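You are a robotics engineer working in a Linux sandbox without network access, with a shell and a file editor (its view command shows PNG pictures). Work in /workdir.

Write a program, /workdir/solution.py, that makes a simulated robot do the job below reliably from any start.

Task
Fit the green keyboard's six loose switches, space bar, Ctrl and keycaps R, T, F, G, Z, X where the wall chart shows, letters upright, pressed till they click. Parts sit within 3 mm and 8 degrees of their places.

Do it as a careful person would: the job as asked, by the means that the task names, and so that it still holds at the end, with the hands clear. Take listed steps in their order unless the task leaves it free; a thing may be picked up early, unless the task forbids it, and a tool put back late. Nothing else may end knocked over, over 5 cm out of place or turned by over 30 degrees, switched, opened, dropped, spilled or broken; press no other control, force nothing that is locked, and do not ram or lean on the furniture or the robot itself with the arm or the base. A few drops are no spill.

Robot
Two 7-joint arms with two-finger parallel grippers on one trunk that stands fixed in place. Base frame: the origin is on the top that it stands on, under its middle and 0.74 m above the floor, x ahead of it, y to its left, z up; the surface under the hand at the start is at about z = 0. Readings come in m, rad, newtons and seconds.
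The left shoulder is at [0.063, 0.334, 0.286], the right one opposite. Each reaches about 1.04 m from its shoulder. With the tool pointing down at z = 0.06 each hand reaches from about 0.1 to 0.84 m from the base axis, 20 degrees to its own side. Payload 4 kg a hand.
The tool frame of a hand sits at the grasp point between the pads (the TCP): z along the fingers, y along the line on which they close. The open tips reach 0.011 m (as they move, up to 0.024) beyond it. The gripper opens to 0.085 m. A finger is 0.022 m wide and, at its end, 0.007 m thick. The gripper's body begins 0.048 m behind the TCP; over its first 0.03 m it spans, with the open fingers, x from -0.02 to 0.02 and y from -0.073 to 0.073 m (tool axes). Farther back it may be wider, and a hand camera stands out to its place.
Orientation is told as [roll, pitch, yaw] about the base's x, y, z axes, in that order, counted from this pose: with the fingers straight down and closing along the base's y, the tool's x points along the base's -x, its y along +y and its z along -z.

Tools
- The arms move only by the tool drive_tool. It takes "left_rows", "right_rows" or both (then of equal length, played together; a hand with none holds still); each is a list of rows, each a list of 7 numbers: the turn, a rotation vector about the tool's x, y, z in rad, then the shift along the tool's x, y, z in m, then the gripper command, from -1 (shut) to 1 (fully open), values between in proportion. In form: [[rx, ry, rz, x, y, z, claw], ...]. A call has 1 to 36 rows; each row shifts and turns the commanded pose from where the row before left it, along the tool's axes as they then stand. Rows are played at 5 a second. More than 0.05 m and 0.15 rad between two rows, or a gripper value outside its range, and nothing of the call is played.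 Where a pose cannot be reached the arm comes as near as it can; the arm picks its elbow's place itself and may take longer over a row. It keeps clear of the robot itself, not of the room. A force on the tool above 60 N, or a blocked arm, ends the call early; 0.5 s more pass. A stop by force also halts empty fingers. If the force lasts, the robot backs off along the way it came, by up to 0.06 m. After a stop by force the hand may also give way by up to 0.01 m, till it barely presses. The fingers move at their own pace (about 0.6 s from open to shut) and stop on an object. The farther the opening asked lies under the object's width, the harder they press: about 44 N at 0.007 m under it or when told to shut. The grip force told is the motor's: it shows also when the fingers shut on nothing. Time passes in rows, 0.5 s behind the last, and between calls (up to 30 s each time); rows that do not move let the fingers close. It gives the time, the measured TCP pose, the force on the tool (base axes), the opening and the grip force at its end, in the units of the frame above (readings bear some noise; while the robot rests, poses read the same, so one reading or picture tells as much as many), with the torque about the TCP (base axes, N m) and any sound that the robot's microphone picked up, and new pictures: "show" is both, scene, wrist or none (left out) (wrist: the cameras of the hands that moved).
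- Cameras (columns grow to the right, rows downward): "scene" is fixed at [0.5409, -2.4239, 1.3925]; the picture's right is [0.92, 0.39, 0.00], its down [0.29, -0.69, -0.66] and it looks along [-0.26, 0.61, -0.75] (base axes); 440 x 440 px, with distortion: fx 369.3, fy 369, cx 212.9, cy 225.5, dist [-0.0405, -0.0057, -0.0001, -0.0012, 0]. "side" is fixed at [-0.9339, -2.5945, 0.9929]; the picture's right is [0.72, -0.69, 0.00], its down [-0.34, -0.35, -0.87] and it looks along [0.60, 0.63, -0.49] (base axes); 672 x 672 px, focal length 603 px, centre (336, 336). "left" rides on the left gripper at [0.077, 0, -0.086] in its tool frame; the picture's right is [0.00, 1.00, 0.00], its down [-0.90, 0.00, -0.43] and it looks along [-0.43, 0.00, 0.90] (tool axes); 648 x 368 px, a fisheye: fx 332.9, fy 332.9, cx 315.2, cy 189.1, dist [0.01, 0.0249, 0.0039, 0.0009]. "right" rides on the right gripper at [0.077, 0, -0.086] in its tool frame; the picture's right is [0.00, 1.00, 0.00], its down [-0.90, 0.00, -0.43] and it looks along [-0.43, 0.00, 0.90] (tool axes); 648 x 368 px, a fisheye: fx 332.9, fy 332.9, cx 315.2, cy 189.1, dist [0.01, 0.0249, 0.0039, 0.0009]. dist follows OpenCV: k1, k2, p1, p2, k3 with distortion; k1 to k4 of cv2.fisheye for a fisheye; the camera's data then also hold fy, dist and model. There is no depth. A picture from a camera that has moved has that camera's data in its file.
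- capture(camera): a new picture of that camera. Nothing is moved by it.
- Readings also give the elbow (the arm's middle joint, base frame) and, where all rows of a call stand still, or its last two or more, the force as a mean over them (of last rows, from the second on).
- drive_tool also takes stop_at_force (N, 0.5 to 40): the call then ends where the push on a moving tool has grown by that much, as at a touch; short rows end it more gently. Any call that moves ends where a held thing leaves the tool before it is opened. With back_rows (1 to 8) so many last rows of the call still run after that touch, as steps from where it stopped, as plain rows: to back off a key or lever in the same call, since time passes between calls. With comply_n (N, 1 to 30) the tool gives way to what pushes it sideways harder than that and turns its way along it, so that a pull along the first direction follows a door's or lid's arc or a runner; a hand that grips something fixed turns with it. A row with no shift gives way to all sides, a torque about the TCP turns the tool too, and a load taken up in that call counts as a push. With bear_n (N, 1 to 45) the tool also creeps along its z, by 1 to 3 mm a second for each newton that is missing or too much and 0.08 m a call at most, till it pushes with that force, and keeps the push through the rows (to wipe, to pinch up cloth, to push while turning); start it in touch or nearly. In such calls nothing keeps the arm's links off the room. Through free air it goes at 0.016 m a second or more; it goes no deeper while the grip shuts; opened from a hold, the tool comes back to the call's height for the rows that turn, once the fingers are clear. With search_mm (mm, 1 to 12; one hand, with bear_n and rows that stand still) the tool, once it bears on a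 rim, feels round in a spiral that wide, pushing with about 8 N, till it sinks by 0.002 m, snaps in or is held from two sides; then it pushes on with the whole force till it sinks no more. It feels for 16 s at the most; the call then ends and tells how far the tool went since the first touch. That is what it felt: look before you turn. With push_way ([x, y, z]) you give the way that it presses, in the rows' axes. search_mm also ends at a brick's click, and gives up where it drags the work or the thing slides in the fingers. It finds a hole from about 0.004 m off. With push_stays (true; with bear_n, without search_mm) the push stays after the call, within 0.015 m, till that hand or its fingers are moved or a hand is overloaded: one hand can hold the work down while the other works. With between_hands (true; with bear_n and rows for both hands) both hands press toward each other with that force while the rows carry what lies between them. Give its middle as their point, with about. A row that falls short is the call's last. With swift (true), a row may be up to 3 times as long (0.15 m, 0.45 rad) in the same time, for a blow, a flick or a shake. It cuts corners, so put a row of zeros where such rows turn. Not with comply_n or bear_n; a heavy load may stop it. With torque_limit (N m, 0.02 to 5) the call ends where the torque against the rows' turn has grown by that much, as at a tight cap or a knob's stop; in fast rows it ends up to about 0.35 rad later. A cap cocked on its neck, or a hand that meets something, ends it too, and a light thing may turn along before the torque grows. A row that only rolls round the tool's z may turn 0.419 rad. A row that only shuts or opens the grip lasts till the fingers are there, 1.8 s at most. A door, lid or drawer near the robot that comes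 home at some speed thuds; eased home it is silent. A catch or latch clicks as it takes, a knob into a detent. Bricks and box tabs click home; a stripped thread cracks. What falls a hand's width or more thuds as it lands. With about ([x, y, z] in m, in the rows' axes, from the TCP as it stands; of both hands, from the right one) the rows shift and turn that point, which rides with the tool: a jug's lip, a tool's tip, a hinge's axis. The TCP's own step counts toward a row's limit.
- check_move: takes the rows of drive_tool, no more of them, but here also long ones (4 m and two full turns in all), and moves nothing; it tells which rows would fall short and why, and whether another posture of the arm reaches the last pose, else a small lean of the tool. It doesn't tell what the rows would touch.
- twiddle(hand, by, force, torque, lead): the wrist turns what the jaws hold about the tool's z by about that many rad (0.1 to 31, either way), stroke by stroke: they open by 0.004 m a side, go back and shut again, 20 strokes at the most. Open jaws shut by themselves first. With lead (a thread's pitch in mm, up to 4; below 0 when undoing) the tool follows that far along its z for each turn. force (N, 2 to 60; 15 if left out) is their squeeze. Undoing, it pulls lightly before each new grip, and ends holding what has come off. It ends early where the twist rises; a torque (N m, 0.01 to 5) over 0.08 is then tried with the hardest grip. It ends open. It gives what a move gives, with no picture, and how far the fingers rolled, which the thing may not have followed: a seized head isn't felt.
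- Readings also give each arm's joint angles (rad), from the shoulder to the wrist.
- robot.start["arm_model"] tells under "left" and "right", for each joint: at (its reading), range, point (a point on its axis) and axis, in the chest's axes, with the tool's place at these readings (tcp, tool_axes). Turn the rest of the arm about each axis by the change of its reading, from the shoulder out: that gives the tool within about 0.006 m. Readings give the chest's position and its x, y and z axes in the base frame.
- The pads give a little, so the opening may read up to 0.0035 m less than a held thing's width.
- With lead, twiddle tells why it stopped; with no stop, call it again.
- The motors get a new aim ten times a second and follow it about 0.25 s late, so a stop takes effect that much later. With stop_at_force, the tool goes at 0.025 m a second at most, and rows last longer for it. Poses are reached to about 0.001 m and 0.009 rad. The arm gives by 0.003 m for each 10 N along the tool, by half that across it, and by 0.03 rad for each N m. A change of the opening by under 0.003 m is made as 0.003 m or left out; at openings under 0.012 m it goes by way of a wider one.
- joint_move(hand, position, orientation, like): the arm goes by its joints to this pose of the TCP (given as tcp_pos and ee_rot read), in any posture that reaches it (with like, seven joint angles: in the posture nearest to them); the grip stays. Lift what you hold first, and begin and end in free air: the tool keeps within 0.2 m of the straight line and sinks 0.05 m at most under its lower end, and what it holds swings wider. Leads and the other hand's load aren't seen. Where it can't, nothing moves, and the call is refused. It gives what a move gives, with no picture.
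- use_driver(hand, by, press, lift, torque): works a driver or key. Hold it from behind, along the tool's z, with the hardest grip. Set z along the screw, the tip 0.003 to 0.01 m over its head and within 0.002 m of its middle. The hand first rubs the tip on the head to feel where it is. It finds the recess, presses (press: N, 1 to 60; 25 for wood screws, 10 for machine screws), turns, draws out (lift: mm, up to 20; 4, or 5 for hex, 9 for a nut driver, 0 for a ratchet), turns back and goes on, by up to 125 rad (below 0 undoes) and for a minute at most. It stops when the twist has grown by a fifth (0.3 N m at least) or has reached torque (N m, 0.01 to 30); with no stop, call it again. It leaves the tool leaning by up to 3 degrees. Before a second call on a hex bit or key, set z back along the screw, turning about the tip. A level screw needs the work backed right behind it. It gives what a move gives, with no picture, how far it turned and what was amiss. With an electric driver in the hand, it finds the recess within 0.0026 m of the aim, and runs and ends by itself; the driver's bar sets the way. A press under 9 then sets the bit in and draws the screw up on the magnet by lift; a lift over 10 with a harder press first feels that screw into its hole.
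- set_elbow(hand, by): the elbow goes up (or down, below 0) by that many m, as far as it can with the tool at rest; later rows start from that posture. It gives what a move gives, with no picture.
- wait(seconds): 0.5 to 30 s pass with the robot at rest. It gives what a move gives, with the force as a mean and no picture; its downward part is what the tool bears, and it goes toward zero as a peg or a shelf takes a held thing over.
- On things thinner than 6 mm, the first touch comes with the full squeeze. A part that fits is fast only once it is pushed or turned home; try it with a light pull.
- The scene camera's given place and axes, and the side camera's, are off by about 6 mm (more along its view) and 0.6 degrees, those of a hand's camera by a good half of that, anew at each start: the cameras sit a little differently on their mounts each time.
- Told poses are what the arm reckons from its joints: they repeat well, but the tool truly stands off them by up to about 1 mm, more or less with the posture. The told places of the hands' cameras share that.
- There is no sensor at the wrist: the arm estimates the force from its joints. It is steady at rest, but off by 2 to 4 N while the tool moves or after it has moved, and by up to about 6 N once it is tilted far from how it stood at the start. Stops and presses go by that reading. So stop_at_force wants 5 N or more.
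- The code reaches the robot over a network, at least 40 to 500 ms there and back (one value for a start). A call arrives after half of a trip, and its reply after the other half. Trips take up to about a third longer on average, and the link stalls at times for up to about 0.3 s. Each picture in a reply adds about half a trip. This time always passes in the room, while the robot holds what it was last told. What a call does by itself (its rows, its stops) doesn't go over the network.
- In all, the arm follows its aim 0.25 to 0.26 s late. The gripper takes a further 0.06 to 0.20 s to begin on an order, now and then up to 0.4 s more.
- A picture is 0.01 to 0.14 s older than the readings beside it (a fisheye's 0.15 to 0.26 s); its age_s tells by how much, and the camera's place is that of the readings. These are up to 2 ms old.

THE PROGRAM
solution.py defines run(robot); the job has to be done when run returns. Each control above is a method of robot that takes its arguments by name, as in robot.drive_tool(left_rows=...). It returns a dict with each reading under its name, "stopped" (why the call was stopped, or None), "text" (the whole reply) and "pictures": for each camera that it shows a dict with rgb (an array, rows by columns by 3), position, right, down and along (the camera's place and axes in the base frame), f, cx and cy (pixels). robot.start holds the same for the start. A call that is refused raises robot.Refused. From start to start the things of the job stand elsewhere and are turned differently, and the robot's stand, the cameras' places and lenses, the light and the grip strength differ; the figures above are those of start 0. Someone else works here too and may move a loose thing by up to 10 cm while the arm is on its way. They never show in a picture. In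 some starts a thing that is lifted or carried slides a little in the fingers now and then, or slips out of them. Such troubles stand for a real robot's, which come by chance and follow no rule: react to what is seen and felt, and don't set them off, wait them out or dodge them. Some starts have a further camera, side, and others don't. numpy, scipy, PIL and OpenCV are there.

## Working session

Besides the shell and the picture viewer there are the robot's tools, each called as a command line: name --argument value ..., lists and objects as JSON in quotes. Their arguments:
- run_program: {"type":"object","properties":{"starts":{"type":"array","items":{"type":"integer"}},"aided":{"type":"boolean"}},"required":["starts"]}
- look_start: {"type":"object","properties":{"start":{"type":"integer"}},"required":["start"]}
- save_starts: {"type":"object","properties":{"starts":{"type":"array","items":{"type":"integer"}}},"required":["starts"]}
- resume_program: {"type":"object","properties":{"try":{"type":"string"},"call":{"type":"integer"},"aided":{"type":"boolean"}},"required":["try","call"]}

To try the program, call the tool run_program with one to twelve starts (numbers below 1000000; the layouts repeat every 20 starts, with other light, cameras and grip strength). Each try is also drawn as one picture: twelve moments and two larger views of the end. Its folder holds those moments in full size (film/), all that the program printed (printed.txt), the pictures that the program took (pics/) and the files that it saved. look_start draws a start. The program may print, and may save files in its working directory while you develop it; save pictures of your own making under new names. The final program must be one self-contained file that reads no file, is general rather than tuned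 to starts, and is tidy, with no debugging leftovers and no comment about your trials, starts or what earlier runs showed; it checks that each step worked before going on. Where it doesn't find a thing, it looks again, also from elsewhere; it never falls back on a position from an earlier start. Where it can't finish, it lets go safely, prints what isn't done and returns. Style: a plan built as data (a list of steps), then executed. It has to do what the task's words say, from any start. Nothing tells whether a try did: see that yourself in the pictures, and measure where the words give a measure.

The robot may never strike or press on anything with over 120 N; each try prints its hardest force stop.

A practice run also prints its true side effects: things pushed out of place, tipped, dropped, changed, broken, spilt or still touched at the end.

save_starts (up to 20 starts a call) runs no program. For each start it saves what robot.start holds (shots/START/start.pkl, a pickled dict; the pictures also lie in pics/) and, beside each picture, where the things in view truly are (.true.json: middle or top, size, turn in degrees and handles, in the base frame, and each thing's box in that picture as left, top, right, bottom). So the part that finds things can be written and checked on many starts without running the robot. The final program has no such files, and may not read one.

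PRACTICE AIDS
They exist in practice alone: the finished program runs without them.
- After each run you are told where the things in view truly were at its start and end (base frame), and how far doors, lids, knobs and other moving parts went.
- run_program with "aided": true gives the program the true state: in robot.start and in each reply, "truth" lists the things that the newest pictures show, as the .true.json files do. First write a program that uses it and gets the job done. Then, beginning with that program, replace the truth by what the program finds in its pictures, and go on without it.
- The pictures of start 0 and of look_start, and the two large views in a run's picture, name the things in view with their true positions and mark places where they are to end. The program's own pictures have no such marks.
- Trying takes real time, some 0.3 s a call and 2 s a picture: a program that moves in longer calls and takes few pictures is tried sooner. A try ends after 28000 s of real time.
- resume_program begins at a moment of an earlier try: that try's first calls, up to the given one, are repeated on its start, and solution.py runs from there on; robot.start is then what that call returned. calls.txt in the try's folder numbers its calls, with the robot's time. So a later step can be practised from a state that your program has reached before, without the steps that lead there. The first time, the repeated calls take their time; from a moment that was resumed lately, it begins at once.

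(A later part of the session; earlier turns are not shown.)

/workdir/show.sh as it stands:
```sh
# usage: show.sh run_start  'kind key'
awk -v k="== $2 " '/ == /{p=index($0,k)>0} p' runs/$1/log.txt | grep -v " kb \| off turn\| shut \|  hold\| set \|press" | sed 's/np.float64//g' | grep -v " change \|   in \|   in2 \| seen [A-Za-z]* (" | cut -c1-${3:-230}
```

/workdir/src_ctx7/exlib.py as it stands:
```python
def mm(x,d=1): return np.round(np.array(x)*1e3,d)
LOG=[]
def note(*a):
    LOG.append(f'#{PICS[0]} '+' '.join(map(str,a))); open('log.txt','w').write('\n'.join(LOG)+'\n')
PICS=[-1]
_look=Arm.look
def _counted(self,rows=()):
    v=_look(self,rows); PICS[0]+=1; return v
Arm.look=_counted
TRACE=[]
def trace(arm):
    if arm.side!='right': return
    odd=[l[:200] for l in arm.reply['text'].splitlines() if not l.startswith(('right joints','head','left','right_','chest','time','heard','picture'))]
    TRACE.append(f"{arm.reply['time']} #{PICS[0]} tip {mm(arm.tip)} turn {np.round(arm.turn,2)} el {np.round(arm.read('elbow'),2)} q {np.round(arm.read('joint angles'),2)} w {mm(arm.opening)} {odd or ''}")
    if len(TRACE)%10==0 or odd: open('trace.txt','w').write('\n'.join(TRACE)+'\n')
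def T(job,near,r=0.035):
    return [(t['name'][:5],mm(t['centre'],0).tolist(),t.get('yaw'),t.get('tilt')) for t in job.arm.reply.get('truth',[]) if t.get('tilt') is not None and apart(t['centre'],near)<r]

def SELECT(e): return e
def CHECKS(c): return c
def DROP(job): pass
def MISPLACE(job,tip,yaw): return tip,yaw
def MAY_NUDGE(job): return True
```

```bash
cd /workdir && awk '/== R R 3/,0' runs/029_start162/log.txt | grep -vE ' kb| hold|  set |on key|press|  in |shut|pinch' | sed 's/np.float64//g' | cut -c1-190 | head -90
```

```text
#109 == R R 3 1102.6
#116  lumps [347. 226.  14.] [([349.0, 225.0, 14.0], 0.63)] []
#117  salvage [349.2 225.3  13.5] 1.47 [8.2 8.2] [349.2 225.3  13.2] []
#117 TROUBLE the fingers cannot get down the sides of the part [404.6 225.2  49.5] 
#117 == T T 0 1127.2
#118  seen T ('T', 0.96)
#118  pick T turn -0.0 clear 2.1 [ 0.   0.  -4.2]
#121 == F F 0 1177.2
#122  seen F ('F', 0.95)
#122  pick F turn 0.0 clear -0.9 [ 0.   0.  -3.2]
#122  drag [ 0.  0. -4.] clear [1.3 2.8] [ 2.4  0.5 -2.4] [0.2 3.  0. ] [0.1 2.  0. ]
#123 TROUBLE the jaws did not close on the part [341.8 158.9  13.3] 
#123 == F F 1 1201.8
#130  lumps [338. 156.  14.] [([340.0, 157.0, 14.0], 0.69), ([349.0, 227.0, 14.0], 0.71), ([322.0, 193.0, 17.0], 0.24)] []
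#131   upright? [340.4 156.7  13.6] ('F', 0.95) []
#132  seen F ('F', 0.96)
#132  pick F turn 0.0 clear 0.6 [ 0.   0.  -4.2]
#132  drag [ 0.  0. -4.] clear [1.5 2.9] [-0.  -0.1 -2.4] [0.1 1.  0. ] [0.2 2.  0. ]
#133 TROUBLE the jaws did not close on the part [338.3 159.   13.3] 
#133 == F F 2 1243.8
#140  lumps [338. 158.  14.] [([340.0, 158.0, 12.0], 0.68), ([349.0, 228.0, 14.0], 0.76), ([291.0, 88.0, 19.0], 0.17)] []
#141   upright? [340.4 158.   13.6] ('F', 0.95) []
#142  seen F ('F', 0.96)
#142  pick F turn -90.0 clear -0.9 [ 0.   0.  -3.2]
#142  drag [-90.   0.  -4.] clear [1.1 2. ] [-0.1  0.  -2.4] [ 6.  -0.5  0. ] [-1.7  4.1  0. ]
#143 TROUBLE the jaws did not close on the part [345.9 157.   13.5] 
#143 == F F 3 1294.4
#150  lumps [339. 157.  14.] [([344.0, 157.0, 14.0], 0.61), ([351.0, 228.0, 14.0], 0.7), ([290.0, 90.0, 12.0], 0.23), ([323.0, 189.0, 19.0], 0.16)] []
#151  salvage [344.1 157.   13.5] 2.3 [8.2 8.2] [350.8 163.   15.2] []
#151 TROUBLE the fingers cannot get down the sides of the part [398.8 156.8  50.2] 
#151 == G G 0 1319.2
#152  seen G ('G', 0.92)
#152  pick G turn 0.0 clear -0.9 [ 0.   0.  -3.2]
#152  drag [-90.   0.   4.] clear [1.3 2.6] [ 0.1 -0.  -2.4] [-4.   0.3  0. ] [-2.   0.1  0. ]
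#153 TROUBLE the jaws did not close on the part [377.9 222.8  13.3] 
#153 == G G 1 1343.8
#158  lumps [381. 222.  14.] [([376.0, 222.0, 14.0], 0.54), ([340.0, 155.0, 14.0], 0.51), ([346.0, 226.0, 14.0], 0.38)] []
#159   upright? [376.  221.9  13.6] ('G', 0.92) []
#160  seen G ('G', 0.92)
#160  pick G turn -0.0 clear -0.9 [ 0.   0.  -3.2]
#160  drag [-90.   0.   4.] clear [1.5 2.2] [ 0.1 -0.  -2.4] [-2.   0.1  0. ] [-4.3 -6.8  0. ]
#161 TROUBLE the right arm stopped: stopped in row 3 (right hand): the held thing left the tool; the commanded pose is now the measured one [373.2 223.1  13.7] 
#161 == G G 2 1386.3
#166  lumps [375. 223.  14.] [([340.0, 156.0, 14.0], 0.55), ([370.0, 224.0, 14.0], 0.29), ([345.0, 226.0, 14.0], 0.21)] []
#167   upright? [340.2 155.7  13.6] ('F', 0.94) []
#171  lumps [495. 223.  14.] [([370.0, 224.0, 14.0], 0.29), ([345.0, 226.0, 14.0], 0.21)] []
#178  lumps [255. 223.  14.] [([322.0, 158.0, 17.0], 0.39), ([370.0, 224.0, 14.0], 0.29), ([345.0, 226.0, 14.0], 0.21), ([282.0, 235.0, 19.0], 0.22)] []
#179   upright? [322.2 157.7  13.6] None []
#179  salvage [322.2 157.7  16.5] 2.23 [8.2 8.2] [322.2 157.7  15.2] []
#181   grab [-0.3 -0.1 -0.8] [-82.   0.   0.] 38.3 6.1 False
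#181 TROUBLE the jaws closed on nothing [321.9 157.6  14.4] 
#181 == G G 3 1473.7
#186  lumps [375. 223.  14.] [([370.0, 225.0, 14.0], 0.31), ([345.0, 228.0, 14.0], 0.28)] []
#187  salvage [370.2 224.7  13.5] 1.47 [8.2 8.2] [369.9 221.7  15.2] []
#187 TROUBLE the fingers cannot get down the sides of the part [425.8 224.9  49.8] 
#187 == Z Z 0 1492.0
#188  seen Z ('Z', 0.95)
#188  pick Z turn 0.0 clear 1.8 [ 0.   0.  -4.2]
#191 == X X 0 1540.3
#192  seen X ('X', 0.95)
#192  pick X turn 0.0 clear -0.9 [ 4.9  1.  -3.2]
#192  drag [-90.   0.   4.] clear [1.3 2.3] [ 0.1  0.  -2.4] [-3. -0.  0.] [-2. -0.  0.]
#193 TROUBLE the right arm stopped: stopped in row 3 (right hand): the held thing left the tool; the commanded pose is now the measured one [373.  154.3  13.7] 
#193 == X X 1 1566.7
#200  lumps [376. 153.  14.] [([370.0, 154.0, 14.0], 0.72), ([346.0, 227.0, 14.0], 0.38), ([371.0, 226.0, 14.0], 0.3)] []
#201   upright? [369.7 154.3  13.6] ('X', 0.95) []
#202  seen X ('X', 0.95)
#202  pick X turn -90.0 clear 1.1 [ 0.   0.  -4.2]
#205 == R R 4 1646.3
#212  lumps [347. 226.  14.] [([347.0, 229.0, 14.0], 0.34), ([370.0, 225.0, 14.0], 0.27)] []
#213   upright? [347.2 229.3  13.6] ('R', 0.93) []
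#214  seen R ('R', 0.93)
#214  pick R turn 0.0 clear -1.9 [ 0.   0.  -4.2]
#214  salvage [346.5 229.5  13.6] 0.02 [8.2 8.2] [346.5 229.5  15.2] []
#214 TROUBLE the fingers cannot get down the sides of the part [401.2 229.1  49.4] 
#214 == F F 4 1674.0
#221  lumps [339. 157.  14.] [([347.0, 229.0, 14.0], 0.29), ([370.0, 226.0, 15.0], 0.27)] []
#228  lumps [459. 157.  14.] [([347.0, 229.0, 14.0], 0.29), ([370.0, 226.0, 15.0], 0.27)] []
#235  lumps [219. 157.  14.] [([347.0, 229.0, 14.0], 0.29), ([370.0, 226.0, 15.0], 0.27), ([197.0, 238.0, 21.0], 0.17)] []
#236   upright? [347.1 229.   13.6] ('R', 0.92) []
#237   upright? [370.1 226.   13.6] ('G', 0.91) []
#238  salvage [197.1 238.   21. ] 1.68 [8.2 8.2] [200.1 238.3  24.1] []
#238 TROUBLE the fingers cannot get down the sides of the part [252.9 238.4  49.5] 
#238 == G G 4 1740.3
#243  lumps [375. 223.  14.] [] []
#247  lumps [495. 223.  14.] [] []
#254  lumps [255. 223.  14.] [([277.0, 233.0, 18.0], 0.25)] []
#255   upright? [277.2 232.7   9.6] None []
#255  salvage [277.2 232.7  18. ] 0.77 [8.2 8.2] [286.2 232.5   1.2] []
#257   grab [-0.2  0.3 -1. ] [-1.  0.  0.] 39.1 7.5 False
```

```bash
cd /workdir && awk '/== brown Home 0/,/== Space/' runs/029_start160/log.txt | sed 's/np.float64//g' | cut -c1-420 | head -24; echo; awk '/== red Back 0/,/== brown/' runs/029_start162/log.txt | sed 's/np.float64//g' | cut -c1-170 | head -24; echo; awk '/== red Back 0/,/== red Back 1/' runs/029_start163/log.txt | cut -c1-170;  awk '/== Ctrl Ctrl 0/,/== Ctrl Ctrl 1/' runs/029_start163/log.txt | cut -c1-170; awk '/== Ctrl Ctrl 0/,/== R R/' runs/029_start178/log.txt | cut -c1-200|head -20; grep -B3 -A1 "reach" runs/029_start178/trace.txt | head -8 | cut -c1-330
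```

```text
#33 == brown Home 0 345.1
#34  seen brown ('brown', 0.89)
#34  pick brown turn -0.0 clear 7.8 [ 0.   0.  -2.9]
#35   in [ 0.1 -0.  -1.6] [0.2 0.5 0.2] 2.3
#35   shut [0.5 0.6 0. ] 12.7 16.6
#36   kb 0.44 [-0.6  0.3]
#36   hold [-0.5 -0.6 -2.9] [ 1.2 -0.9 -2.9] 0.31 -0.089
#37   hold [-0.5 -0.6 -2.9] [ 0.8 -1.1 -2.9] 0.47 -0.029
#37   not sunk dz -0.8 slack [-0.9 -0.4]|0.0 0.0>0.1 0.6 -0.1|0.0 0.0>0.1 0.8 -0.1|0.0 0.0>-0.1 0.1 -0.1|0.2 -0.1>0.1 -0.4 -0.2|0.4 0.1>0.7 0.5 -0.2|0.4 0.1>0.0 0.3 0.0|0.4 0.0>1.0 -0.1 0.1|0.4 0.0>0.4 0.2 0.1|-0.4 -0.2>-0.0 0.3 0.1|-0.4 -0.2>-0.1 -0.0 0.1|-0.4 -0.2>0.1 0.2 0.1|-0.4 -0.2>-0.7 -0.1 0.0|0.4 -0.3>-0.0 -0.0 0.0|0.5 -0.3>1.2 0.4 -0.1|0.5 -0.3>0.8 -0.1 -0.1|-0.4 -0.5>-0.2 -0.3 0.0
#38   kb 0.43 [ 0.6 -0.3]
#38   hold [-0.5 -0.  -2.9] [ 0.9 -1.5 -2.9] 0.42 -0.111
#39   hold [-0.5 -0.  -2.9] [ 0.7  0.4 -2.9] 0.56 0.082
#39   not sunk dz -0.7 slack [-1.  -0.9]|0.0 0.0>0.2 0.2 0.4|-0.1 -0.1>0.3 0.0 0.5|-0.2 -0.1>-0.3 -0.2 0.5|-0.3 0.3>-0.2 0.5 0.4|0.2 -0.3>0.5 -0.2 0.4|-0.2 0.0>0.2 0.2 0.4|-0.2 0.0>0.1 0.4 0.4|0.0 -0.3>0.5 -0.1 0.4|0.0 -0.3>0.1 0.0 0.5|0.0 -0.5>0.2 -0.6 0.2|-0.4 0.1>-0.6 -0.1 0.4|-0.4 0.3>-0.4 0.7 0.3|-0.4 0.2>-0.8 0.5 0.4|-0.4 0.2>-0.1 -0.2 0.0|-0.4 0.2>-0.1 0.5 0.1|-0.4 0.2>-0.4 0.3 0.2|-0.3 -0.7>0.1 -0.5 0.2|-0.4 
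#39 TROUBLE the switch does not sink into the socket of Home [322.2 -48.   20.8] 
#39   down [2.3 2.2 0.9] True
#39 == brown Home 1 522.4
#46  lumps [425.  43.  13.] [([429.0, 47.0, 18.0], 0.39)] []
#47   upright? [429.2  47.4  14.8] None []
#47  salvage [429.2  47.4  18. ] 0.28 [8.2 8.2] [429.2  47.4   9.2] []
#49 TROUBLE the right arm stopped: stopped in row 2 (right hand): the held thing left the tool; the commanded pose is now the measured one [429.6  47.4   9.2] 
#49 == brown Home 2 579.4
#56  lumps [425.  43.  13.] [([430.0, 47.0, 16.0], 0.3)] []
#63  lumps [305.  43.  13.] [([430.0, 47.0, 16.0], 0.3), ([346.0, -14.0, 14.0], 0.17)] []
#70  lumps [545.  43.  13.] [([430.0, 47.0, 16.0], 0.3), ([346.0, -14.0, 14.0], 0.17)] []

#27 == red Back 0 271.7
#28  seen red ('red', 0.83)
#28  pick red turn -0.0 clear 0.9 [ 0.   0.  -2.6]
#29   in [ 0.1 -0.1 -1.4] [-0.5  1.1 -1.4] 6.4
#29 TROUBLE something is in the fingers' way [362.5  61.4  12.2] 
#29 == red Back 1 299.3
#36  lumps [362.  60.  15.] [([362.0, 66.0, 18.0], 0.54), ([347.0, 118.0, 7.0], 0.16)] []
#37   upright? [362.3  66.3  14.8] None []
#37  salvage [362.3  66.3  18. ] 2.79 [8.2 8.2] [359.2  57.8   5.2] []
#39   grab [-0.3  0.2 -0.6] [-110.    0.    0.] 22.3 8.2 False
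#39 TROUBLE the jaws closed on nothing [358.9  58.1   4.6] 
#39 == red Back 2 353.2
#46  lumps [362.  60.  15.] [([363.0, 73.0, 18.0], 0.35)] []
#47   upright? [363.3  73.3  14.8] None []
#47  salvage [363.3  73.3  18. ] 0.28 [8.2 8.2] [363.4  67.3  13.2] []
#49   grab [-0.4  0.3  0.3] [-89.   0.   0.] 26.0 11.6 True
#49   down [0.3 0.7 8. ] True
#50   lump [365.2 -76.1   6. ] 1.11 1.8 1.31
#50   upright? [364.7 -76.2  10.8] None []
#50   grab [0.2 0.4 0.1] [-117.    0.    0.] 32.0 15.6 True
#50   down [-0.2  0.6 -0.2] True
#50   grab [0.3 0.3 0.3] [-32.  49.   0.] 28.0 15.6 True
#50   down [0.6 0.3 1.3] True
#51   lump [367.4 -83.    6. ] 0.98 0.1 None

#22 == red Back 0 258.5
#23  seen brown ('brown', 0.83)
#24  seen brown ('red', 0.84)
#24  pick red turn -0.0 clear 0.9 [ 0.   0.  -2.6]
#25   in [-0.2 -0.  -0.2] [-0.4  0.2  0.2] 1.4
#25   shut [-0.5  0.6 -2.8] 9.2 4.9
#25 TROUBLE the jaws did not close on the part [419.  -14.7  14.8] 
#25 == red Back 1 288.0
#56 == Ctrl Ctrl 0 634.4
#57  seen Ctrl ('Ctrl', 0.9)
#57  pick Ctrl turn -90.0 clear 4.3 [ 0.  0. -6.]
#58  felt -2.4
#58 TROUBLE the Ctrl is not felt where it was seen [ 355.8 -192.2    7.2] 
#58 == Ctrl Ctrl 1 654.5
#55 == Ctrl Ctrl 0 580.4
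#59 loose F T X R Z G
#66 loose F T X R Z G
#73  lumps [274. 191.  14.] [] []
#80  lumps [394. 191.  14.] [] []
#86  lumps [154. 191.  14.] [] []
#93  lumps [274.  21.  14.] [] []
#97  lumps [274. 361.  14.] [] []
#104  lumps [394.  21.  14.] [] []
#111  lumps [154.  21.  14.] [] []
#111   detour [158.8  91.5 100. ] [173.7 310.2 100. ] [0. 0. 0.] [-1.2  0.   0. ]
#111 TROUBLE the right arm stopped: a pose is out of its reach [191.1 279.2  98.8] 
#111 == Ctrl Ctrl 1 776.9
#115 loose Ctrl F T X R Z G
#116  seen Ctrl ('Ctrl', 0.85)
#116  pick Ctrl turn -90.0 clear 4.3 [ 0.  0. -6.]
#117   in [-0.   0.1 -0.4] [-0.1 -0.3  0.5] 0.7
#117   shut [-0.1 -0.3  0.4] 16.0 18.5
#118   kb 0.19 [ 0.3 -0.5]
#118   hold [ 0.1  0.3 -6.4] [ 0.9 -0.1 -6.4] 0.82 0.003
757.1 #109 tip [199.1  67.1 100. ] turn [0. 0. 0.] el [ 0.16 -0.15  0.65] q [ 1.07  0.51 -0.22  1.86  0.15  0.79  1.76] w 9.9 
758.8 #110 tip [159.2  92.2 100.3] turn [0. 0. 0.] el [ 0.15 -0.14  0.65] q [ 1.18  0.53 -0.23  1.82  0.16  0.81  1.65] w 9.9 
773.4 #111 tip [291.1  78.6  99.7] turn [-1.2  0.   0. ] el [ 0.16 -0.12  0.64] q [ 1.13  0.58  0.12  1.7  -0.09  0.87  0.96] w 9.9 
775.7 #111 tip [191.1 279.2  98.8] turn [-1.2  0.   0. ] el [ 0.12 -0.    0.55] q [ 1.4   0.9   0.12  1.04 -0.1   1.21  0.64] w 9.9 ['right hand out of reach, approached as far as the arm can: row 8 (row 8: the arm would meet the other arm; short by 0.006 m and 0.0 rad)']
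776.9 #111 tip [191.4 279.1  99.4] turn [-1.2  0.  -0. ] el [ 0.12 -0.    0.55] q [ 1.4   0.9   0.12  1.04 -0.1   1.2   0.64] w 9.9 
```

```bash
cd /workdir; ls; wc -l src/*.py; cat mk.sh
```

```text
base.py
cal0.npy
chk.py
dev.py
drops.py
ev.py
ev2.py
ev3.py
ev4.py
ev5.py
ev6.py
ev7.py
ex.py
exlib.py
hull.py
ik.py
look1.py
lump.py
lump2.py
lump3.py
lump4.py
mk.sh
mkset.py
mos.py
pics
prep.py
rel2.py
rolls.py
rolls2.py
runs
sc.py
seq.py
shots
show.sh
solution.py
src
src_ctx10
src_ctx3
src_ctx4
src_ctx5
src_ctx6
src_ctx7
src_ctx8
st.py
st2.py
start0
t1.py
t2.py
t3.py
t4.py
t5.py
t6.py
t7.py
t8.py
v
vis.py
   311 src/a_core.py
   237 src/b_keyboard.py
   298 src/c_parts.py
    55 src/d_chart.py
   198 src/e_grasps.py
   100 src/e_strays.py
     1 src/ex.py
    28 src/ex_drop.py
    49 src/ex_scan.py
    31 src/exlib.py
   799 src/f_job.py
    59 src/g_plan.py
  2166 total
if [ "$1" = final ]; then cat src/[a-h]_*.py | grep -v '# dbg$' > solution.py
else cat src/[a-h]_*.py src/exlib.py src/${1:-ex}.py > solution.py; fi
python -c "import solution"
```

```bash
cd /workdir; cat src/f_job.py
```

```text
# ---------------------------------------------------------------- the job

CHART_POSES = ((0.44, 0.06, 0.39), (0.44, -0.06, 0.42), (0.44, 0.18, 0.36), (0.36, 0.06, 0.44))
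TABLE_PLACES = ((0.41, -0.2), (0.25, -0.2))  # of the fingertips, to see the table to the right of the keyboard
SURVEYS = ((*TABLE_PLACES, (0.25, 0.17), (0.41, 0.17)),
           ((0.45, 0.08), (0.33, 0.22), (0.2, 0.1), (0.33, 0.0), (0.21, -0.12), (0.34, -0.22), (0.47, -0.12)))
SURVEY_HEIGHT, SCAN_HEIGHT = 0.16, 0.1
EMPTY_SOCKETS = np.array([0, -0.09, 0])      # their middle, in the keyboard's frame
# Over the empty sockets: the fingertips' place, and their yaw.
CALIBRATION_POSES = (((0.04, -0.03, 0.08), 0), ((0, 0, 0.03), 0.5), ((0, 0, 0.03), -0.8),
                     ((0, 0, 0.03), -2.0), ((0, 0, 0.03), -3.0))
OVERHEAD = np.array([55 * MM, 0, 0])         # from a point to the fingertips, with the camera above the point
# From there to the places from which a fallen part is sought; wider than the hand's shadow.
SWEEP = np.array([(-10, -70, 0), (-50, -45, 0), (-10, -15, 0), (-50, 15, 0), (-10, 45, 0), (-50, 70, 0)]) * MM
# Where the shut fingers press, in mm from a key's middle, to stay off its neighbours.
PRESS_ASIDE = {"Home": (0, 1), "R": (2, 0), "T": (2, 0), "F": (-2, 0), "G": (-2, 0), "Z": (-2, 0), "X": (0, -2)}
ROLLS = 8


def face_of(kind):
    return "switch" if kind in COLOURS else kind


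def viewpoint(point, facing, lowest):
    """The fingertips' place and yaw that bring the camera above a point; None if the arm cannot."""
    for height, yaw in product(lowest + np.array([0, 0.03, 0.07, 0.13]), facing - np.array([0, 0.6, 1.2, 1.8])):
        tip = at_height(point + spin(yaw) @ OVERHEAD, height)
        if within_reach(tip, yaw) and tip[0] > 0.17:
            return tip, yaw
    return None


@dataclass
class Hold:
    """A part in the jaws: its pose relative to the hand."""
    kind: str
    top: np.ndarray
    yaw: float


@dataclass(eq=False)
class Errand:
    """A part that is to go onto a key, and how far it has come."""
    kind: str
    key: str
    tries: int = 0
    presses: int = 0
    lifted: bool = False
    placed: bool = False
    place: np.ndarray = None                 # where it was last, while it is not known to stand upright
    groped: list = field(default_factory=list)        # places at which it was believed to have fallen
    quarters: list = field(default_factory=list)      # turns of the hand that it has been grasped with

    def __str__(self):
        return f"{self.kind} switch on {self.key}" if self.kind in COLOURS else f"{self.key} keycap"


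class Job:
    def __init__(self, robot):
        self.robot, self.arm = robot, Arm(robot, "right")
        self.keyboard = Keyboard()
        self.chart, self.tints = {}, None
        self.loose, self.trays = [], []      # parts that stand upright on the table or in a tray; the trays
        self.overview, self.own_boxes = [], []            # the table as first seen; the job's things on it then
        self.tray_leeway = 42 * MM           # by how much a tray may still be slid
        self.errand = None
        self.taken_at = None                 # the grasp with which the jaws took what they hold
        self.hold = None
        self.surveys = cycle(SURVEYS)

    # ------------------------------------------------------------ getting ready

    def park_left_hand(self):
        left = Arm(self.robot, "left")
        left.set_jaws(0)
        yaw = 1.0 + 0.4 * left.read("joint angles")[6]
        left.play(left.rows(np.array([0.3, left.tip[1], 0.33])) + left.rows(np.array([0.2, 0.6, 0.33]), yaw))

    def read_chart(self):
        self.arm.set_jaws(0)
        for place in CHART_POSES:
            self.chart = read_chart(self.arm.look(self.arm.rows(np.array(place), (0, -1.4, 0))), self.keyboard.sockets)
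            if self.chart:
                return
        raise Trouble("the wall chart is not made out")

    def survey(self, places):
        self.arm.set_jaws(0)
        return [self.arm.look(self.arm.travel(at_height(place, SURVEY_HEIGHT), 0, SURVEY_HEIGHT)) for place in places]

    def find_keyboard(self, views, setbacks=(0,)):
        """Find the keyboard in some views, then look at it from above; gives that view.

        The camera is moved along its axis by the one of the setbacks that fits best.
        """
        arm, keyboard = self.arm, self.keyboard
        _, centre, yaw = keyboard.match(views, np.array([0.3, 0.05, 0]), 0.25, np.arange(-0.6, 0.61, 0.06))
        view = arm.look(arm.travel(centre + spin(yaw) @ [0.03, 0, 0.13], yaw))
        fits = [(*keyboard.match([view.correct(error)], centre, 0.05, yaw + np.arange(-5, 6) * 0.02), error)
                for error in arm.mount_error - np.outer(setbacks, np.eye(6)[2])]
        score, centre, yaw, error = max(fits, key=lambda fit: fit[0])
        note('kb', score, mm(centre), yaw, mm(error))  # dbg
        if score < 0.13:
            raise Trouble("the keyboard is not found")
        keyboard.centre, keyboard.yaw, arm.mount_error = centre, yaw, error
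        return view.correct(error)

    def study_table(self):
        """Find the keyboard, calibrate the camera on it, and note the loose parts and their trays."""
        arm, keyboard = self.arm, self.keyboard
        overview = self.survey(next(self.surveys))
        self.tints = table_tints(overview)
        views = [self.find_keyboard(overview, np.arange(-12, 13, 4) * MM)]
        views += [arm.look(arm.rows(keyboard.to_base(EMPTY_SOCKETS + place), keyboard.yaw + yaw))
                  for place, yaw in CALIBRATION_POSES]
        if max(keyboard.match([view], keyboard.centre, 10 * MM, [keyboard.yaw])[0] for view in views[-2:]) < 0.14:
            raise Trouble("the keyboard is no longer where it was")
        plate = keyboard.to_base(EMPTY_SOCKETS + 9 * MM * UP)
        arm.play(arm.travel(plate, keyboard.yaw, plate[2] + 0.02))
        height = self.touch(at_height(plate, PLATE))
        if abs(height - PLATE) > 1.9 * MM:
            raise Trouble("the keyboard's plate is not felt where it was seen")
        keyboard.centre = at_height(keyboard.centre, height)
        arm.mount_error = calibrate(views, keyboard, arm.mount_error)
        note('cal', mm(arm.mount_error), mm(keyboard.centre, 2), keyboard.yaw); np.save('cal.npy', [*arm.mount_error, *keyboard.centre, keyboard.yaw])  # dbg
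        self.overview = [view.correct(arm.mount_error) for view in overview]
        self.note_parts(overview)
        for part, view in product(self.loose, overview):
            known = any(apart(part.top, tray.top) < 0.06 for tray in self.trays)
            if not known and part.kind not in ("Space", "Ctrl") and view.shows(part.top):
                self.note_tray(view, part.top)
        self.own_boxes = self.boxes_around(keyboard.centre)
        note('trays', [mm(t.top, 0) for t in self.trays])  # dbg

    # ------------------------------------------------------------ finding parts

    def note_parts(self, views):
        seen = []
        for view in views:
            seen += spot_small_parts(view, 14 * MM, lambda point: not self.keyboard.covers(point), self.tints)
            seen += spot_green_parts(view, KEYCAP.height, self.keyboard, self.tints)
        self.loose = []
        for part in sorted(seen, key=lambda part: -part.score):
            if all(apart(part.top, other.top) > 9 * MM for other in self.loose):
                self.loose.append(part)
        self.loose.sort(key=lambda part: np.linalg.norm(part.top))
        note('loose', ' '.join(part.kind for part in self.loose))  # dbg

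    def note_tray(self, view, point):
        tray = find_tray(view, point)
        if tray:
            self.trays = [tray] + [other for other in self.trays if apart(other.top, tray.top) > 0.11]
        return tray

    def look_down_on(self, point, facing=0.0, lowest=SAFE_HEIGHT):
        """A close view with the camera above a point."""
        pose = viewpoint(point, facing, lowest)
        if not pose:
            raise Trouble("the camera cannot be brought over the part")
        self.arm.set_jaws(9 * MM)
        return self.arm.look(self.arm.travel(*pose, pose[0][2]))

    def look_at(self, part):
        """The space bar only fits into a close view when it lies about crosswise in it."""
        facing = wrap(part.yaw + 1, np.pi) - 1
        return self.look_down_on(part.top, facing if part.kind == "Space" and facing < -0.7 else 0.0)

    def recognise(self, view, part, reach, within=0.6):
        """The same part in another view, or None."""
        if part.kind == "Space":
            found = fit_outline(view, part, greenness, (reach, 2 * MM, 1.5 * MM))
        else:
            found = identify(view, part.top, [face_of(part.kind)], reach, part.yaw, within)
        return found if is_sure(found) else None

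    def is_upright(self, view, part):
        """Whether a recognised part is the right way up; a keycap's underside looks much like its face.

        A bevel does not show in the hand's shadow, hence the second view.
        """
        if part.kind in COLOURS:
            return not self.errand.lifted or part.score > 0.66
        if not self.errand.lifted or shows_bevel(view, part):
            return True
        view = self.look_down_on(part.top, view.yaw - 1.5)
        part = self.recognise(view, part, 3 * MM)
        return bool(part) and shows_bevel(view, part)

    def upright_part(self, view, guess):
        """The part that stands upright about where one is guessed, be it of another kind; else None."""
        part = self.recognise(view, guess, 10 * MM, np.pi)
        if not part and guess.kind != "Space":
            others = (identify(view, guess.top, faces, 7 * MM) for faces in (LETTERS, ["switch"]))
            part = next(filter(is_sure, others), None)
        note('  upright?', mm(guess.top), part and (part.kind, round(part.score, 2)), T(self, guess.top))  # dbg
        return part if part and self.is_upright(view, part) else None

    def note_part(self, part):
        """A part is known to stand upright; it is the first of its kind to be taken."""
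        self.loose = [part] + [other for other in self.loose if apart(other.top, part.top) > 9 * MM]
        if part.kind == self.errand.kind:
            self.errand.place = None

    def find(self, kind):
        """Look closely at a loose part of a kind, searching the table anew if need be; gives it and the view."""
        for attempt in range(4):
            if attempt == 3:
                self.retrieve(15)
            elif attempt:
                self.note_parts(self.survey(next(self.surveys)))
            alike = [part for part in self.loose if face_of(part.kind) == face_of(kind)]
            for guess in sorted(alike, key=lambda part: part.kind != kind):
                view = self.look_at(guess)
                part = self.recognise(view, guess, 8 * MM)
                note(' seen', guess.kind, part and (part.kind, round(part.score, 2)))  # dbg
                self.loose = [other for other in self.loose if other is not guess]
                if part and self.is_upright(view, part):
                    self.note_part(part)
                    if part.kind == kind:
                        return part, view
                elif guess.kind == kind:
                    self.errand.place = guess.top
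        raise Impasse(f"no loose {kind} is to be seen")

    def tray_at(self, point, margin=0.0):
        return next((tray for tray in self.trays
                     if Box(tray.top, tray.yaw, SHAPES["tray"].top).covers(point, margin)), None)

    def boxes_around(self, point):
        """Boxes for the keyboard, the trays and the loose parts as they were last seen."""
        boxes = keyboard_boxes(self.keyboard, point, 0.16) + [box for tray in self.trays for box in tray_boxes(tray)]
        return boxes + [box for part in self.loose for box in part_box(part)]

    def surroundings(self, view, point):
        """Boxes for what is under and near a point, and the yaw of the tray or keyboard there."""
        tray = None if self.keyboard.covers(point) else self.note_tray(view, point)
        if not tray and self.tray_at(point, 25 * MM):
            self.note_tray(view, self.tray_at(point, 25 * MM).top)
        near = spot_small_parts(view, 14 * MM, lambda other: 9 * MM < apart(other, point) < 0.06
                                and not self.keyboard.covers(other), self.tints)
        near += [part for part in self.loose if part.kind in ("Space", "Ctrl") and 9 * MM < apart(part.top, point)]
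        boxes = [box for other in near for box in part_box(other)] + [Box(0 * UP, 0, (9, 9))]
        boxes += [box for other in self.trays if apart(other.top, point) < 0.11 for box in tray_boxes(other)]
        if self.keyboard.covers(point, 0.04):
            boxes += keyboard_boxes(self.keyboard, point)
        return boxes, (tray or self.keyboard).yaw

    def bare_spot(self, kind, near, suits):
        """A place on the table with room for a part and the fingers around it."""
        views = self.survey(TABLE_PLACES)
        points = patch(np.array([0.32, -0.18, 0]), 0, 0.27, 0.19, 2 * MM)
        radii = np.array([72, 66] if kind == "Space" else [60, 40]) * MM
        for picky, radius in product((True, False), radii):
            for spot in sorted(bare_spots(views, points, radius, self.tints), key=lambda spot: apart(spot, near)):
                if apart(spot, SHOULDER) > 0.28 and (suits(spot) or not picky):
                    return spot
        raise Trouble("there is no bare place on the table")

    # ------------------------------------------------------------ picking up

    def grasp_yaws(self, part):
        """Yaws of the hand that suit both the part and its key, with costs; one that was tried costs more."""
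        quarters = {"Space": (-1, 1, -3), "Ctrl": (-1, -2, 0, -3)}.get(part.kind, (0, -1, -2, -3))
        key, yaws = self.keyboard.key(self.errand.key), []
        for quarter in quarters:
            turn = quarter * np.pi / 2
            if within_reach(key, self.keyboard.yaw + turn) or part.kind == "Space":
                cost = 1.5 * len(yaws) + 2.5 * self.errand.quarters.count(quarter % 4)
                yaws += [(yaw, cost) for yaw in wrap(part.yaw + turn) - np.array([0, 2 * np.pi])
                         if wrist_allows(part.top, yaw)]
        if not yaws:
            raise Trouble(f"the wrist cannot turn to the {part.kind}")
        return sorted(yaws, key=lambda option: option[1])[:3]

    def touch(self, top):
        """Feel for the height of a top with the fingertips."""
        self.arm.move(top + 2.5 * MM * UP, step=0.01, rest=0)
        self.arm.move(top - 2.5 * MM * UP, step=2 * MM)
        return self.arm.tip[2]

    def pick_up(self):
        """Take the errand's part, after bringing it within reach and making room for the fingers."""
        kind = self.errand.kind
        for enough in ENOUGH_ROOM * np.array([1, 1, 0.6, 0.3, 0]):
            part, view = self.find(kind)
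< truncated lines 288-529 >
...mps[-1]) > 0.3 or place is places[-1]):
                lump = lumps.pop()
                lumps = [other for other in lumps if apart(other.top, lump.top) > lump.half[1]]
                part = self.recover(lump)
                self.note_part(part)
                if part.kind == errand.kind:
                    return
                errand.place = lost_at

    def recover(self, lump):
        """See to it that a lump stands upright off the keyboard; gives the part that it is."""
        view = self.look_at(lump)
        boxes, _ = self.surroundings(view, lump.top)
        part = None
        if not self.keyboard.covers(lump.top, 5 * MM) and self.errand.tries % 4 < 3:
            floor = TRAY_FLOOR if self.tray_at(lump.top) else 0
            part = self.upright_part(view, replace(lump, top=at_height(lump.top, floor + SHAPES[lump.kind].height)))
        return part or self.salvage(lump, boxes)

    def salvage(self, lump, boxes):
        """Take a part from wherever it lies to the bare table and stand it up there; gives the part."""
        errand = self.errand
        favoured = -1 + 1.2 * (errand.tries % 3 - 1)
        grasp, tray = plan_salvage(lump, boxes, favoured), self.tray_at(lump.top, 25 * MM)
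        hemmed_in = grasp.tip[2] > 6 * MM and not self.tray_at(lump.top) and not self.keyboard.covers(lump.top)
        if hemmed_in and tray and self.tray_leeway > 14 * MM:
            self.slide_tray(tray, facing_wall(tray, lump.top), -14 * MM)
            grasp = plan_salvage(lump, self.surroundings(self.look_at(lump), lump.top)[0], favoured)
        note(' salvage', mm(lump.top), round(lump.yaw, 2), mm(lump.half), mm(grasp.tip), T(self, lump.top))  # dbg
        if grasp.tip[2] > lump.top[2] - MM:
            raise Impasse("the fingers cannot get down the sides of the part")
        errand.groped.append(lump.top)
        spot = self.bare_spot(lump.kind, lump.top, lambda spot: apart(spot, SHOULDER) > 0.35)
        self.grab(grasp)
        self.set_down(at_height(spot, 2 * MM), bearing(spot) - 1.25)
        return self.stand_up(at_height(spot, 0))

    def free_hand(self):
        """After a trouble: put back what the jaws still hold, and raise them."""
        arm, grasp, errand = self.arm, self.taken_at, self.errand
        try:
            if grasp and arm.grips():
                self.set_down(grasp.tip, grasp.turn)
                errand.place = grasp.top
        finally:
            if self.taken_at:
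                errand.place, self.taken_at = arm.tip, None
                errand.placed = errand.kind not in COLOURS and apart(arm.tip, self.keyboard.key(errand.key)) < 10 * MM
            if arm.opening > 7 * MM and (arm.grips() or arm.tip[2] < SAFE_HEIGHT - 10 * MM):
                arm.jaws(arm.opening + 5 * MM)
            arm.move(at_height(arm.aim, max(arm.aim[2], SAFE_HEIGHT)), step=0.01, rest=0)

    # ------------------------------------------------------------ fitting

    def sight_keyboard(self, key, offset, turn):
        """Go to a pose near a key, given in the keyboard's frame, and measure the keyboard from there."""
        arm, keyboard = self.arm, self.keyboard
        marks = keyboard.socket_edges if key in self.chart else keyboard.stem_offsets
        for second_look in (False, True):
            tip = keyboard.to_base(KEYS[key] + offset)
            view = arm.look(arm.travel(tip, keyboard.yaw + turn, tip[2]))
            score, centre, _ = keyboard.match([view], keyboard.centre, 0.11, [keyboard.yaw])
            before = keyboard.centre  # dbg
            unmoved = score > 0.1 and apart(centre, keyboard.centre) < 5 * MM
            if unmoved and (keyboard.refine(view, marks) or second_look):
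                note('  kb', round(score, 2), mm(keyboard.centre - before)[:2])  # dbg
                return view
            note('  kb lost', round(score, 2), mm(centre - before))  # dbg
            view = arm.look(arm.travel(keyboard.to_base(np.array([0.03, 0, 0.18])), keyboard.yaw))
            keyboard.refine(self.find_keyboard([view]), keyboard.socket_edges)
        raise Trouble("the keyboard cannot be measured")

    def measure_hold(self, view):
        """Where a view shows the part in the jaws, and how far it falls short of showing it well."""
        hold = self.hold
        if not self.arm.grips():
            raise Trouble(f"the {hold.kind} has left the jaws")
        part = Part(hold.kind, view.tip + view.tool_axes @ hold.top, view.yaw + hold.yaw)
        if hold.kind in COLOURS:
            part, enough = fit_outline(view, part, paleness, (3 * MM, MM, MM)), 0.93
        elif hold.kind == "Space":
            part, enough = fit_outline(view, part, greenness, (4 * MM, 1.5 * MM)), 0.5
        else:
            part = identify(view, part.top, [hold.kind], 4 * MM, part.yaw, 0.3)
            enough = 0.6 if hold.kind == "Ctrl" else 0.75
        top = view.tool_axes.T @ (part.top - view.tip)
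        note('  hold', mm(hold.top), mm(top), round(part.score, 2), round(wrap(part.yaw - view.yaw - hold.yaw), 3))  # dbg
        return top, max(enough - part.score, 0) + (abs(top[1]) > 1.5 * MM)

    def update_hold(self, view):
        """Measure the part in the jaws, turning the hand to the light if it lies in shadow."""
        arm, hold, yaw = self.arm, self.hold, self.arm.turn[0]
        sightings = [self.measure_hold(view)]
        for twist in (-0.8, 0.5):
            if sightings[-1][1] and wrist_allows(arm.tip, yaw + twist):
                sightings.append(self.measure_hold(arm.look(arm.rows(arm.aim, yaw + twist))))
        top, doubt = min(sightings, key=lambda sighting: sighting[1])
        if doubt > 0.12:
            top = hold.top * [1, 0, 1]
        if hold.kind == "Space":
            top[0] = 0
        elif hold.kind not in COLOURS:
            # A keycap that has slid down looks as if it had slid away from the slanted camera; meet it half way.
            top[0] -= np.clip(top[0] - hold.top[0] - MM, 0, MM)
        hold.top = top

    def carry_height(self, key):
        """Height over the plate of the fingertips when the held part just clears what is on its way."""
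        keyboard, hold = self.keyboard, self.hold
        way = np.linspace(self.arm.tip, keyboard.key(key), 30)
        over_caps = hold.kind not in COLOURS or any(
            apart(point, keyboard.key(name)) < 0.04 for point in way for name in keyboard.caps)
        return (CAP_TOP if over_caps else STEM) + 4 * MM + SHAPES[hold.kind].height + hold.top[2]

    def bring_over(self, key):
        """Carry the part to its key; gives the way from the fingertips to the part's top."""
        arm, keyboard, hold = self.arm, self.keyboard, self.hold
        period = np.pi if hold.kind == "Space" else 2 * np.pi
        turn = wrap(-hold.yaw + period / 2 - 0.5, period) - period / 2 + 0.5
        height = self.carry_height(key)
        camera_outside = key not in self.chart and spin(turn)[:, 0] @ KEYS[key] < -5 * MM
        self.update_hold(self.sight_keyboard(key, height * UP + camera_outside * spin(turn) @ OVERHEAD, turn))
        yaw = keyboard.yaw + turn
        lead = attitude(yaw) @ hold.top
        arm.move(keyboard.key(key, height) - at_height(lead, 0), yaw, step=0.02, rest=0)
        return lead

    def tap(self, point):
        """Lift the held switch and set it down lightly at a point, coming from one side; gives where it lands."""
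        arm = self.arm
        arm.play(arm.rows(at_height(arm.aim, point[2] + 1.5 * MM)) + arm.rows(point + np.array([2, 2, 2]) * MM)
                 + arm.rows(point + 1.5 * MM * UP, step=1.5 * MM) + arm.rows(point - 1.8 * MM * UP, step=1.2 * MM))
        if not arm.grips():
            raise Trouble("the switch has left the jaws")
        return arm.tip

    def insert_switch(self, key):
        """Tap the held switch on the plate, each time where the socket most likely is, until it sinks in."""
        arm, keyboard = self.arm, self.keyboard
        for taps in (16, 32):
            lead = self.bring_over(key)
            tip = keyboard.key(key, SWITCH.height) - lead
            arm.move(tip + 4 * MM * UP, step=0.015, rest=0)
            beside = tip + np.array([1.5, 1.5, 0]) * MM
            landed = self.tap(beside)
            slack, plate = at_height(beside - landed, 0), landed[2]
            # A switch that meets the plate early hangs lower in the jaws, so is farther from the slanted camera.
            tip = at_height(tip + 0.65 * (plate - tip[2]) * arm.axes[:, 0], plate)
            out = [f'dz {mm(plate - beside[2])} slack {mm(slack)[:2]}']  # dbg
            places = patch(np.zeros(3), 0, 2 * MM, 2 * MM, 0.1 * MM)
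            likely = 1 / (1 + (np.linalg.norm(places, axis=-1) / (0.6 * MM)) ** 2) ** 2
            for _ in range(taps):
                target = tip + places.reshape(-1, 3)[cv2.blur(likely, (5, 5)).argmax()]
                landed = self.tap(at_height(target + slack, plate))
                out.append(' '.join(map(str, mm(target - tip)[:2])) + '>' + ' '.join(map(str, mm(landed - tip))))  # dbg
                if landed[2] < plate - 0.75 * MM:
                    note('  sunk', len(out) - 1, '|'.join(out))  # dbg
                    return self.let_go()
                plate = max(plate, landed[2])
                slack = np.clip(slack + 0.5 * at_height(target - landed, 0), -2.5 * MM, 2.5 * MM)
                likely[np.all(np.abs(tip + places - landed)[..., :2] < 0.25 * MM, -1)] *= 0.15
            note('  not sunk', '|'.join(out))  # dbg
        raise Trouble(f"the switch does not sink into the socket of {key}")

    def set_keycap(self, key):
        """Let the held keycap down onto its stem, the fingers staying above the keycaps around it."""
        arm, keyboard = self.arm, self.keyboard
        lead = self.bring_over(key)
        tip = keyboard.key(key, CAP_TOP + MM) - lead
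        if key in LETTERS:
            tip[2] = keyboard.centre[2] + CAP_TOP + 0.7 * MM
        tip, _ = MISPLACE(self, tip, arm.turn[0])  # dbg
        arm.settle(tip + 2 * MM * UP)
        arm.move(tip, step=MM)
        note('  set', mm(arm.tip - tip), arm.read("contact_force")[2])  # dbg
        if not arm.grips():
            raise Trouble("the keycap has left the jaws")
        self.let_go()

    def misfit(self, view, kind, key):
        """How a view shows a part to be off its key: shift and turn; None if it does not show it there."""
        keyboard = self.keyboard
        place = Part(kind, keyboard.key(key, HOUSING + MM if kind in COLOURS else CAP_TOP), keyboard.yaw)
        part = self.recognise(view, place, 4 * MM)
        note('  on key', part and (part.kind, round(part.score, 2), mm(keyboard.to_own(part.top) - KEYS[key])[:2].tolist(), float(round(np.degrees(part.yaw - place.yaw), 1))))  # dbg
        return part and (part.top - place.top, wrap(part.yaw - place.yaw))

    def inspect(self, kind, key):
        self.arm.set_jaws(0)
        return self.misfit(self.sight_keyboard(key, at_height(OVERHEAD, SAFE_HEIGHT - PLATE), 0), kind, key)

    def seat(self, kind, key):
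        """Whether a part that was let go sits on its key; a keycap that sits askew is nudged into place."""
        misfit, leeway = self.inspect(kind, key), 0.6 if self.errand.presses else 1.0
        for _ in range(3):
            if kind in COLOURS or not misfit or is_within(misfit, 1.3 * MM * leeway, 6 * leeway):
                break
            if not MAY_NUDGE(self): break  # dbg
            self.nudge(kind, key, *misfit)
            misfit = self.inspect(kind, key)
        return is_within(misfit, 2.6 * MM, 7)

    def poise(self, kind, key, shift=0 * UP, twist=0.0):
        """Bring the shut fingers over a part on its key, clear of the neighbours; gives their place and yaw."""
        arm, keyboard = self.arm, self.keyboard
        above = (STEM if kind in COLOURS else CAP_TOP) + 4 * MM
        tip = keyboard.to_base(KEYS[key] + [*np.multiply(PRESS_ASIDE.get(key, (0, 0)), MM), above])
        yaw = keyboard.yaw - np.pi / 2 * (kind in COLOURS or key in ("Space", "Ctrl", "X"))
        arm.set_jaws(0)
        arm.play(arm.travel(tip + shift + 5 * MM * UP, yaw + twist), 0)
        arm.settle(tip + shift)
        return tip, yaw

    def nudge(self, kind, key, shift, twist):
        """Slide a keycap on its stem, which is pushed only part of the way down."""
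        tip, yaw = self.poise(kind, key, shift, 0.7 * twist)
        light = self.keyboard.centre[2] + CAP_TOP - 0.7 * MM
        self.arm.lower_to(at_height(tip + shift, light))
        self.arm.settle(at_height(tip, light), yaw)
        note('  nudge', mm(self.arm.tip - at_height(tip, light)), self.arm.read("contact_force"))  # dbg
        self.arm.move(tip, step=2 * MM, rest=0)

    def press(self, kind, key):
        """Press ever harder until the part snaps in."""
        arm = self.arm
        tip, _ = self.poise(kind, key)
        seated = self.keyboard.centre[2] + (HOUSING if kind in COLOURS else CAP_TOP - 3 * MM)
        arm.heard = ""
        out = []  # dbg
        for overtravel in np.array([2, 5, 7, 9, 11, 13]) * MM:
            arm.move(at_height(tip, seated - overtravel), step=2 * MM)
            out.append((float(mm(arm.tip[2] - self.keyboard.centre[2])), float(arm.read("contact_force")[2])))  # dbg
            if "snap" in arm.heard:
                break
        note('  press', arm.heard, out)  # dbg
        arm.move(tip, step=4 * MM, rest=0)
        if "snap" not in arm.heard:
            self.errand.presses += 1
            raise Trouble(f"{key} did not click home")

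    def fit(self, errand):
        """One try at fitting a part; it goes on from where the try before has left the part."""
        self.errand, kind, key = errand, errand.kind, errand.key
        note('==', kind, key, errand.tries, self.arm.reply['time'])  # dbg
        try:
            self.arm.keep_elbow_up()
            worth_pressing = errand.placed and (errand.presses < 3 or errand.tries % 2)
            if not (worth_pressing and self.seat(kind, key)):
                if errand.place is not None:
                    self.retrieve(3)
                self.pick_up()
                DROP(self)  # dbg
                (self.insert_switch if kind in COLOURS else self.set_keycap)(key)
                errand.placed, errand.place, errand.presses = True, self.keyboard.key(key), 0
                if not self.seat(kind, key):
                    raise Trouble("it does not sit on its key")
            self.press(kind, key)
        finally:
            errand.tries += 1
        (self.keyboard.sockets.discard if kind in COLOURS else self.keyboard.caps.add)(key)

    def check(self, errand):
        if not is_within(self.inspect(errand.kind, errand.key), 3 * MM, 8):
            raise Trouble("it is not seen in its place")

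    def withdraw(self):
        self.arm.play(self.arm.travel(np.array([0.33, -0.12, 0.2]), -0.3))


def is_within(misfit, distance, degrees):
    return bool(misfit) and np.linalg.norm(misfit[0]) < distance and abs(misfit[1]) < np.radians(degrees)
```

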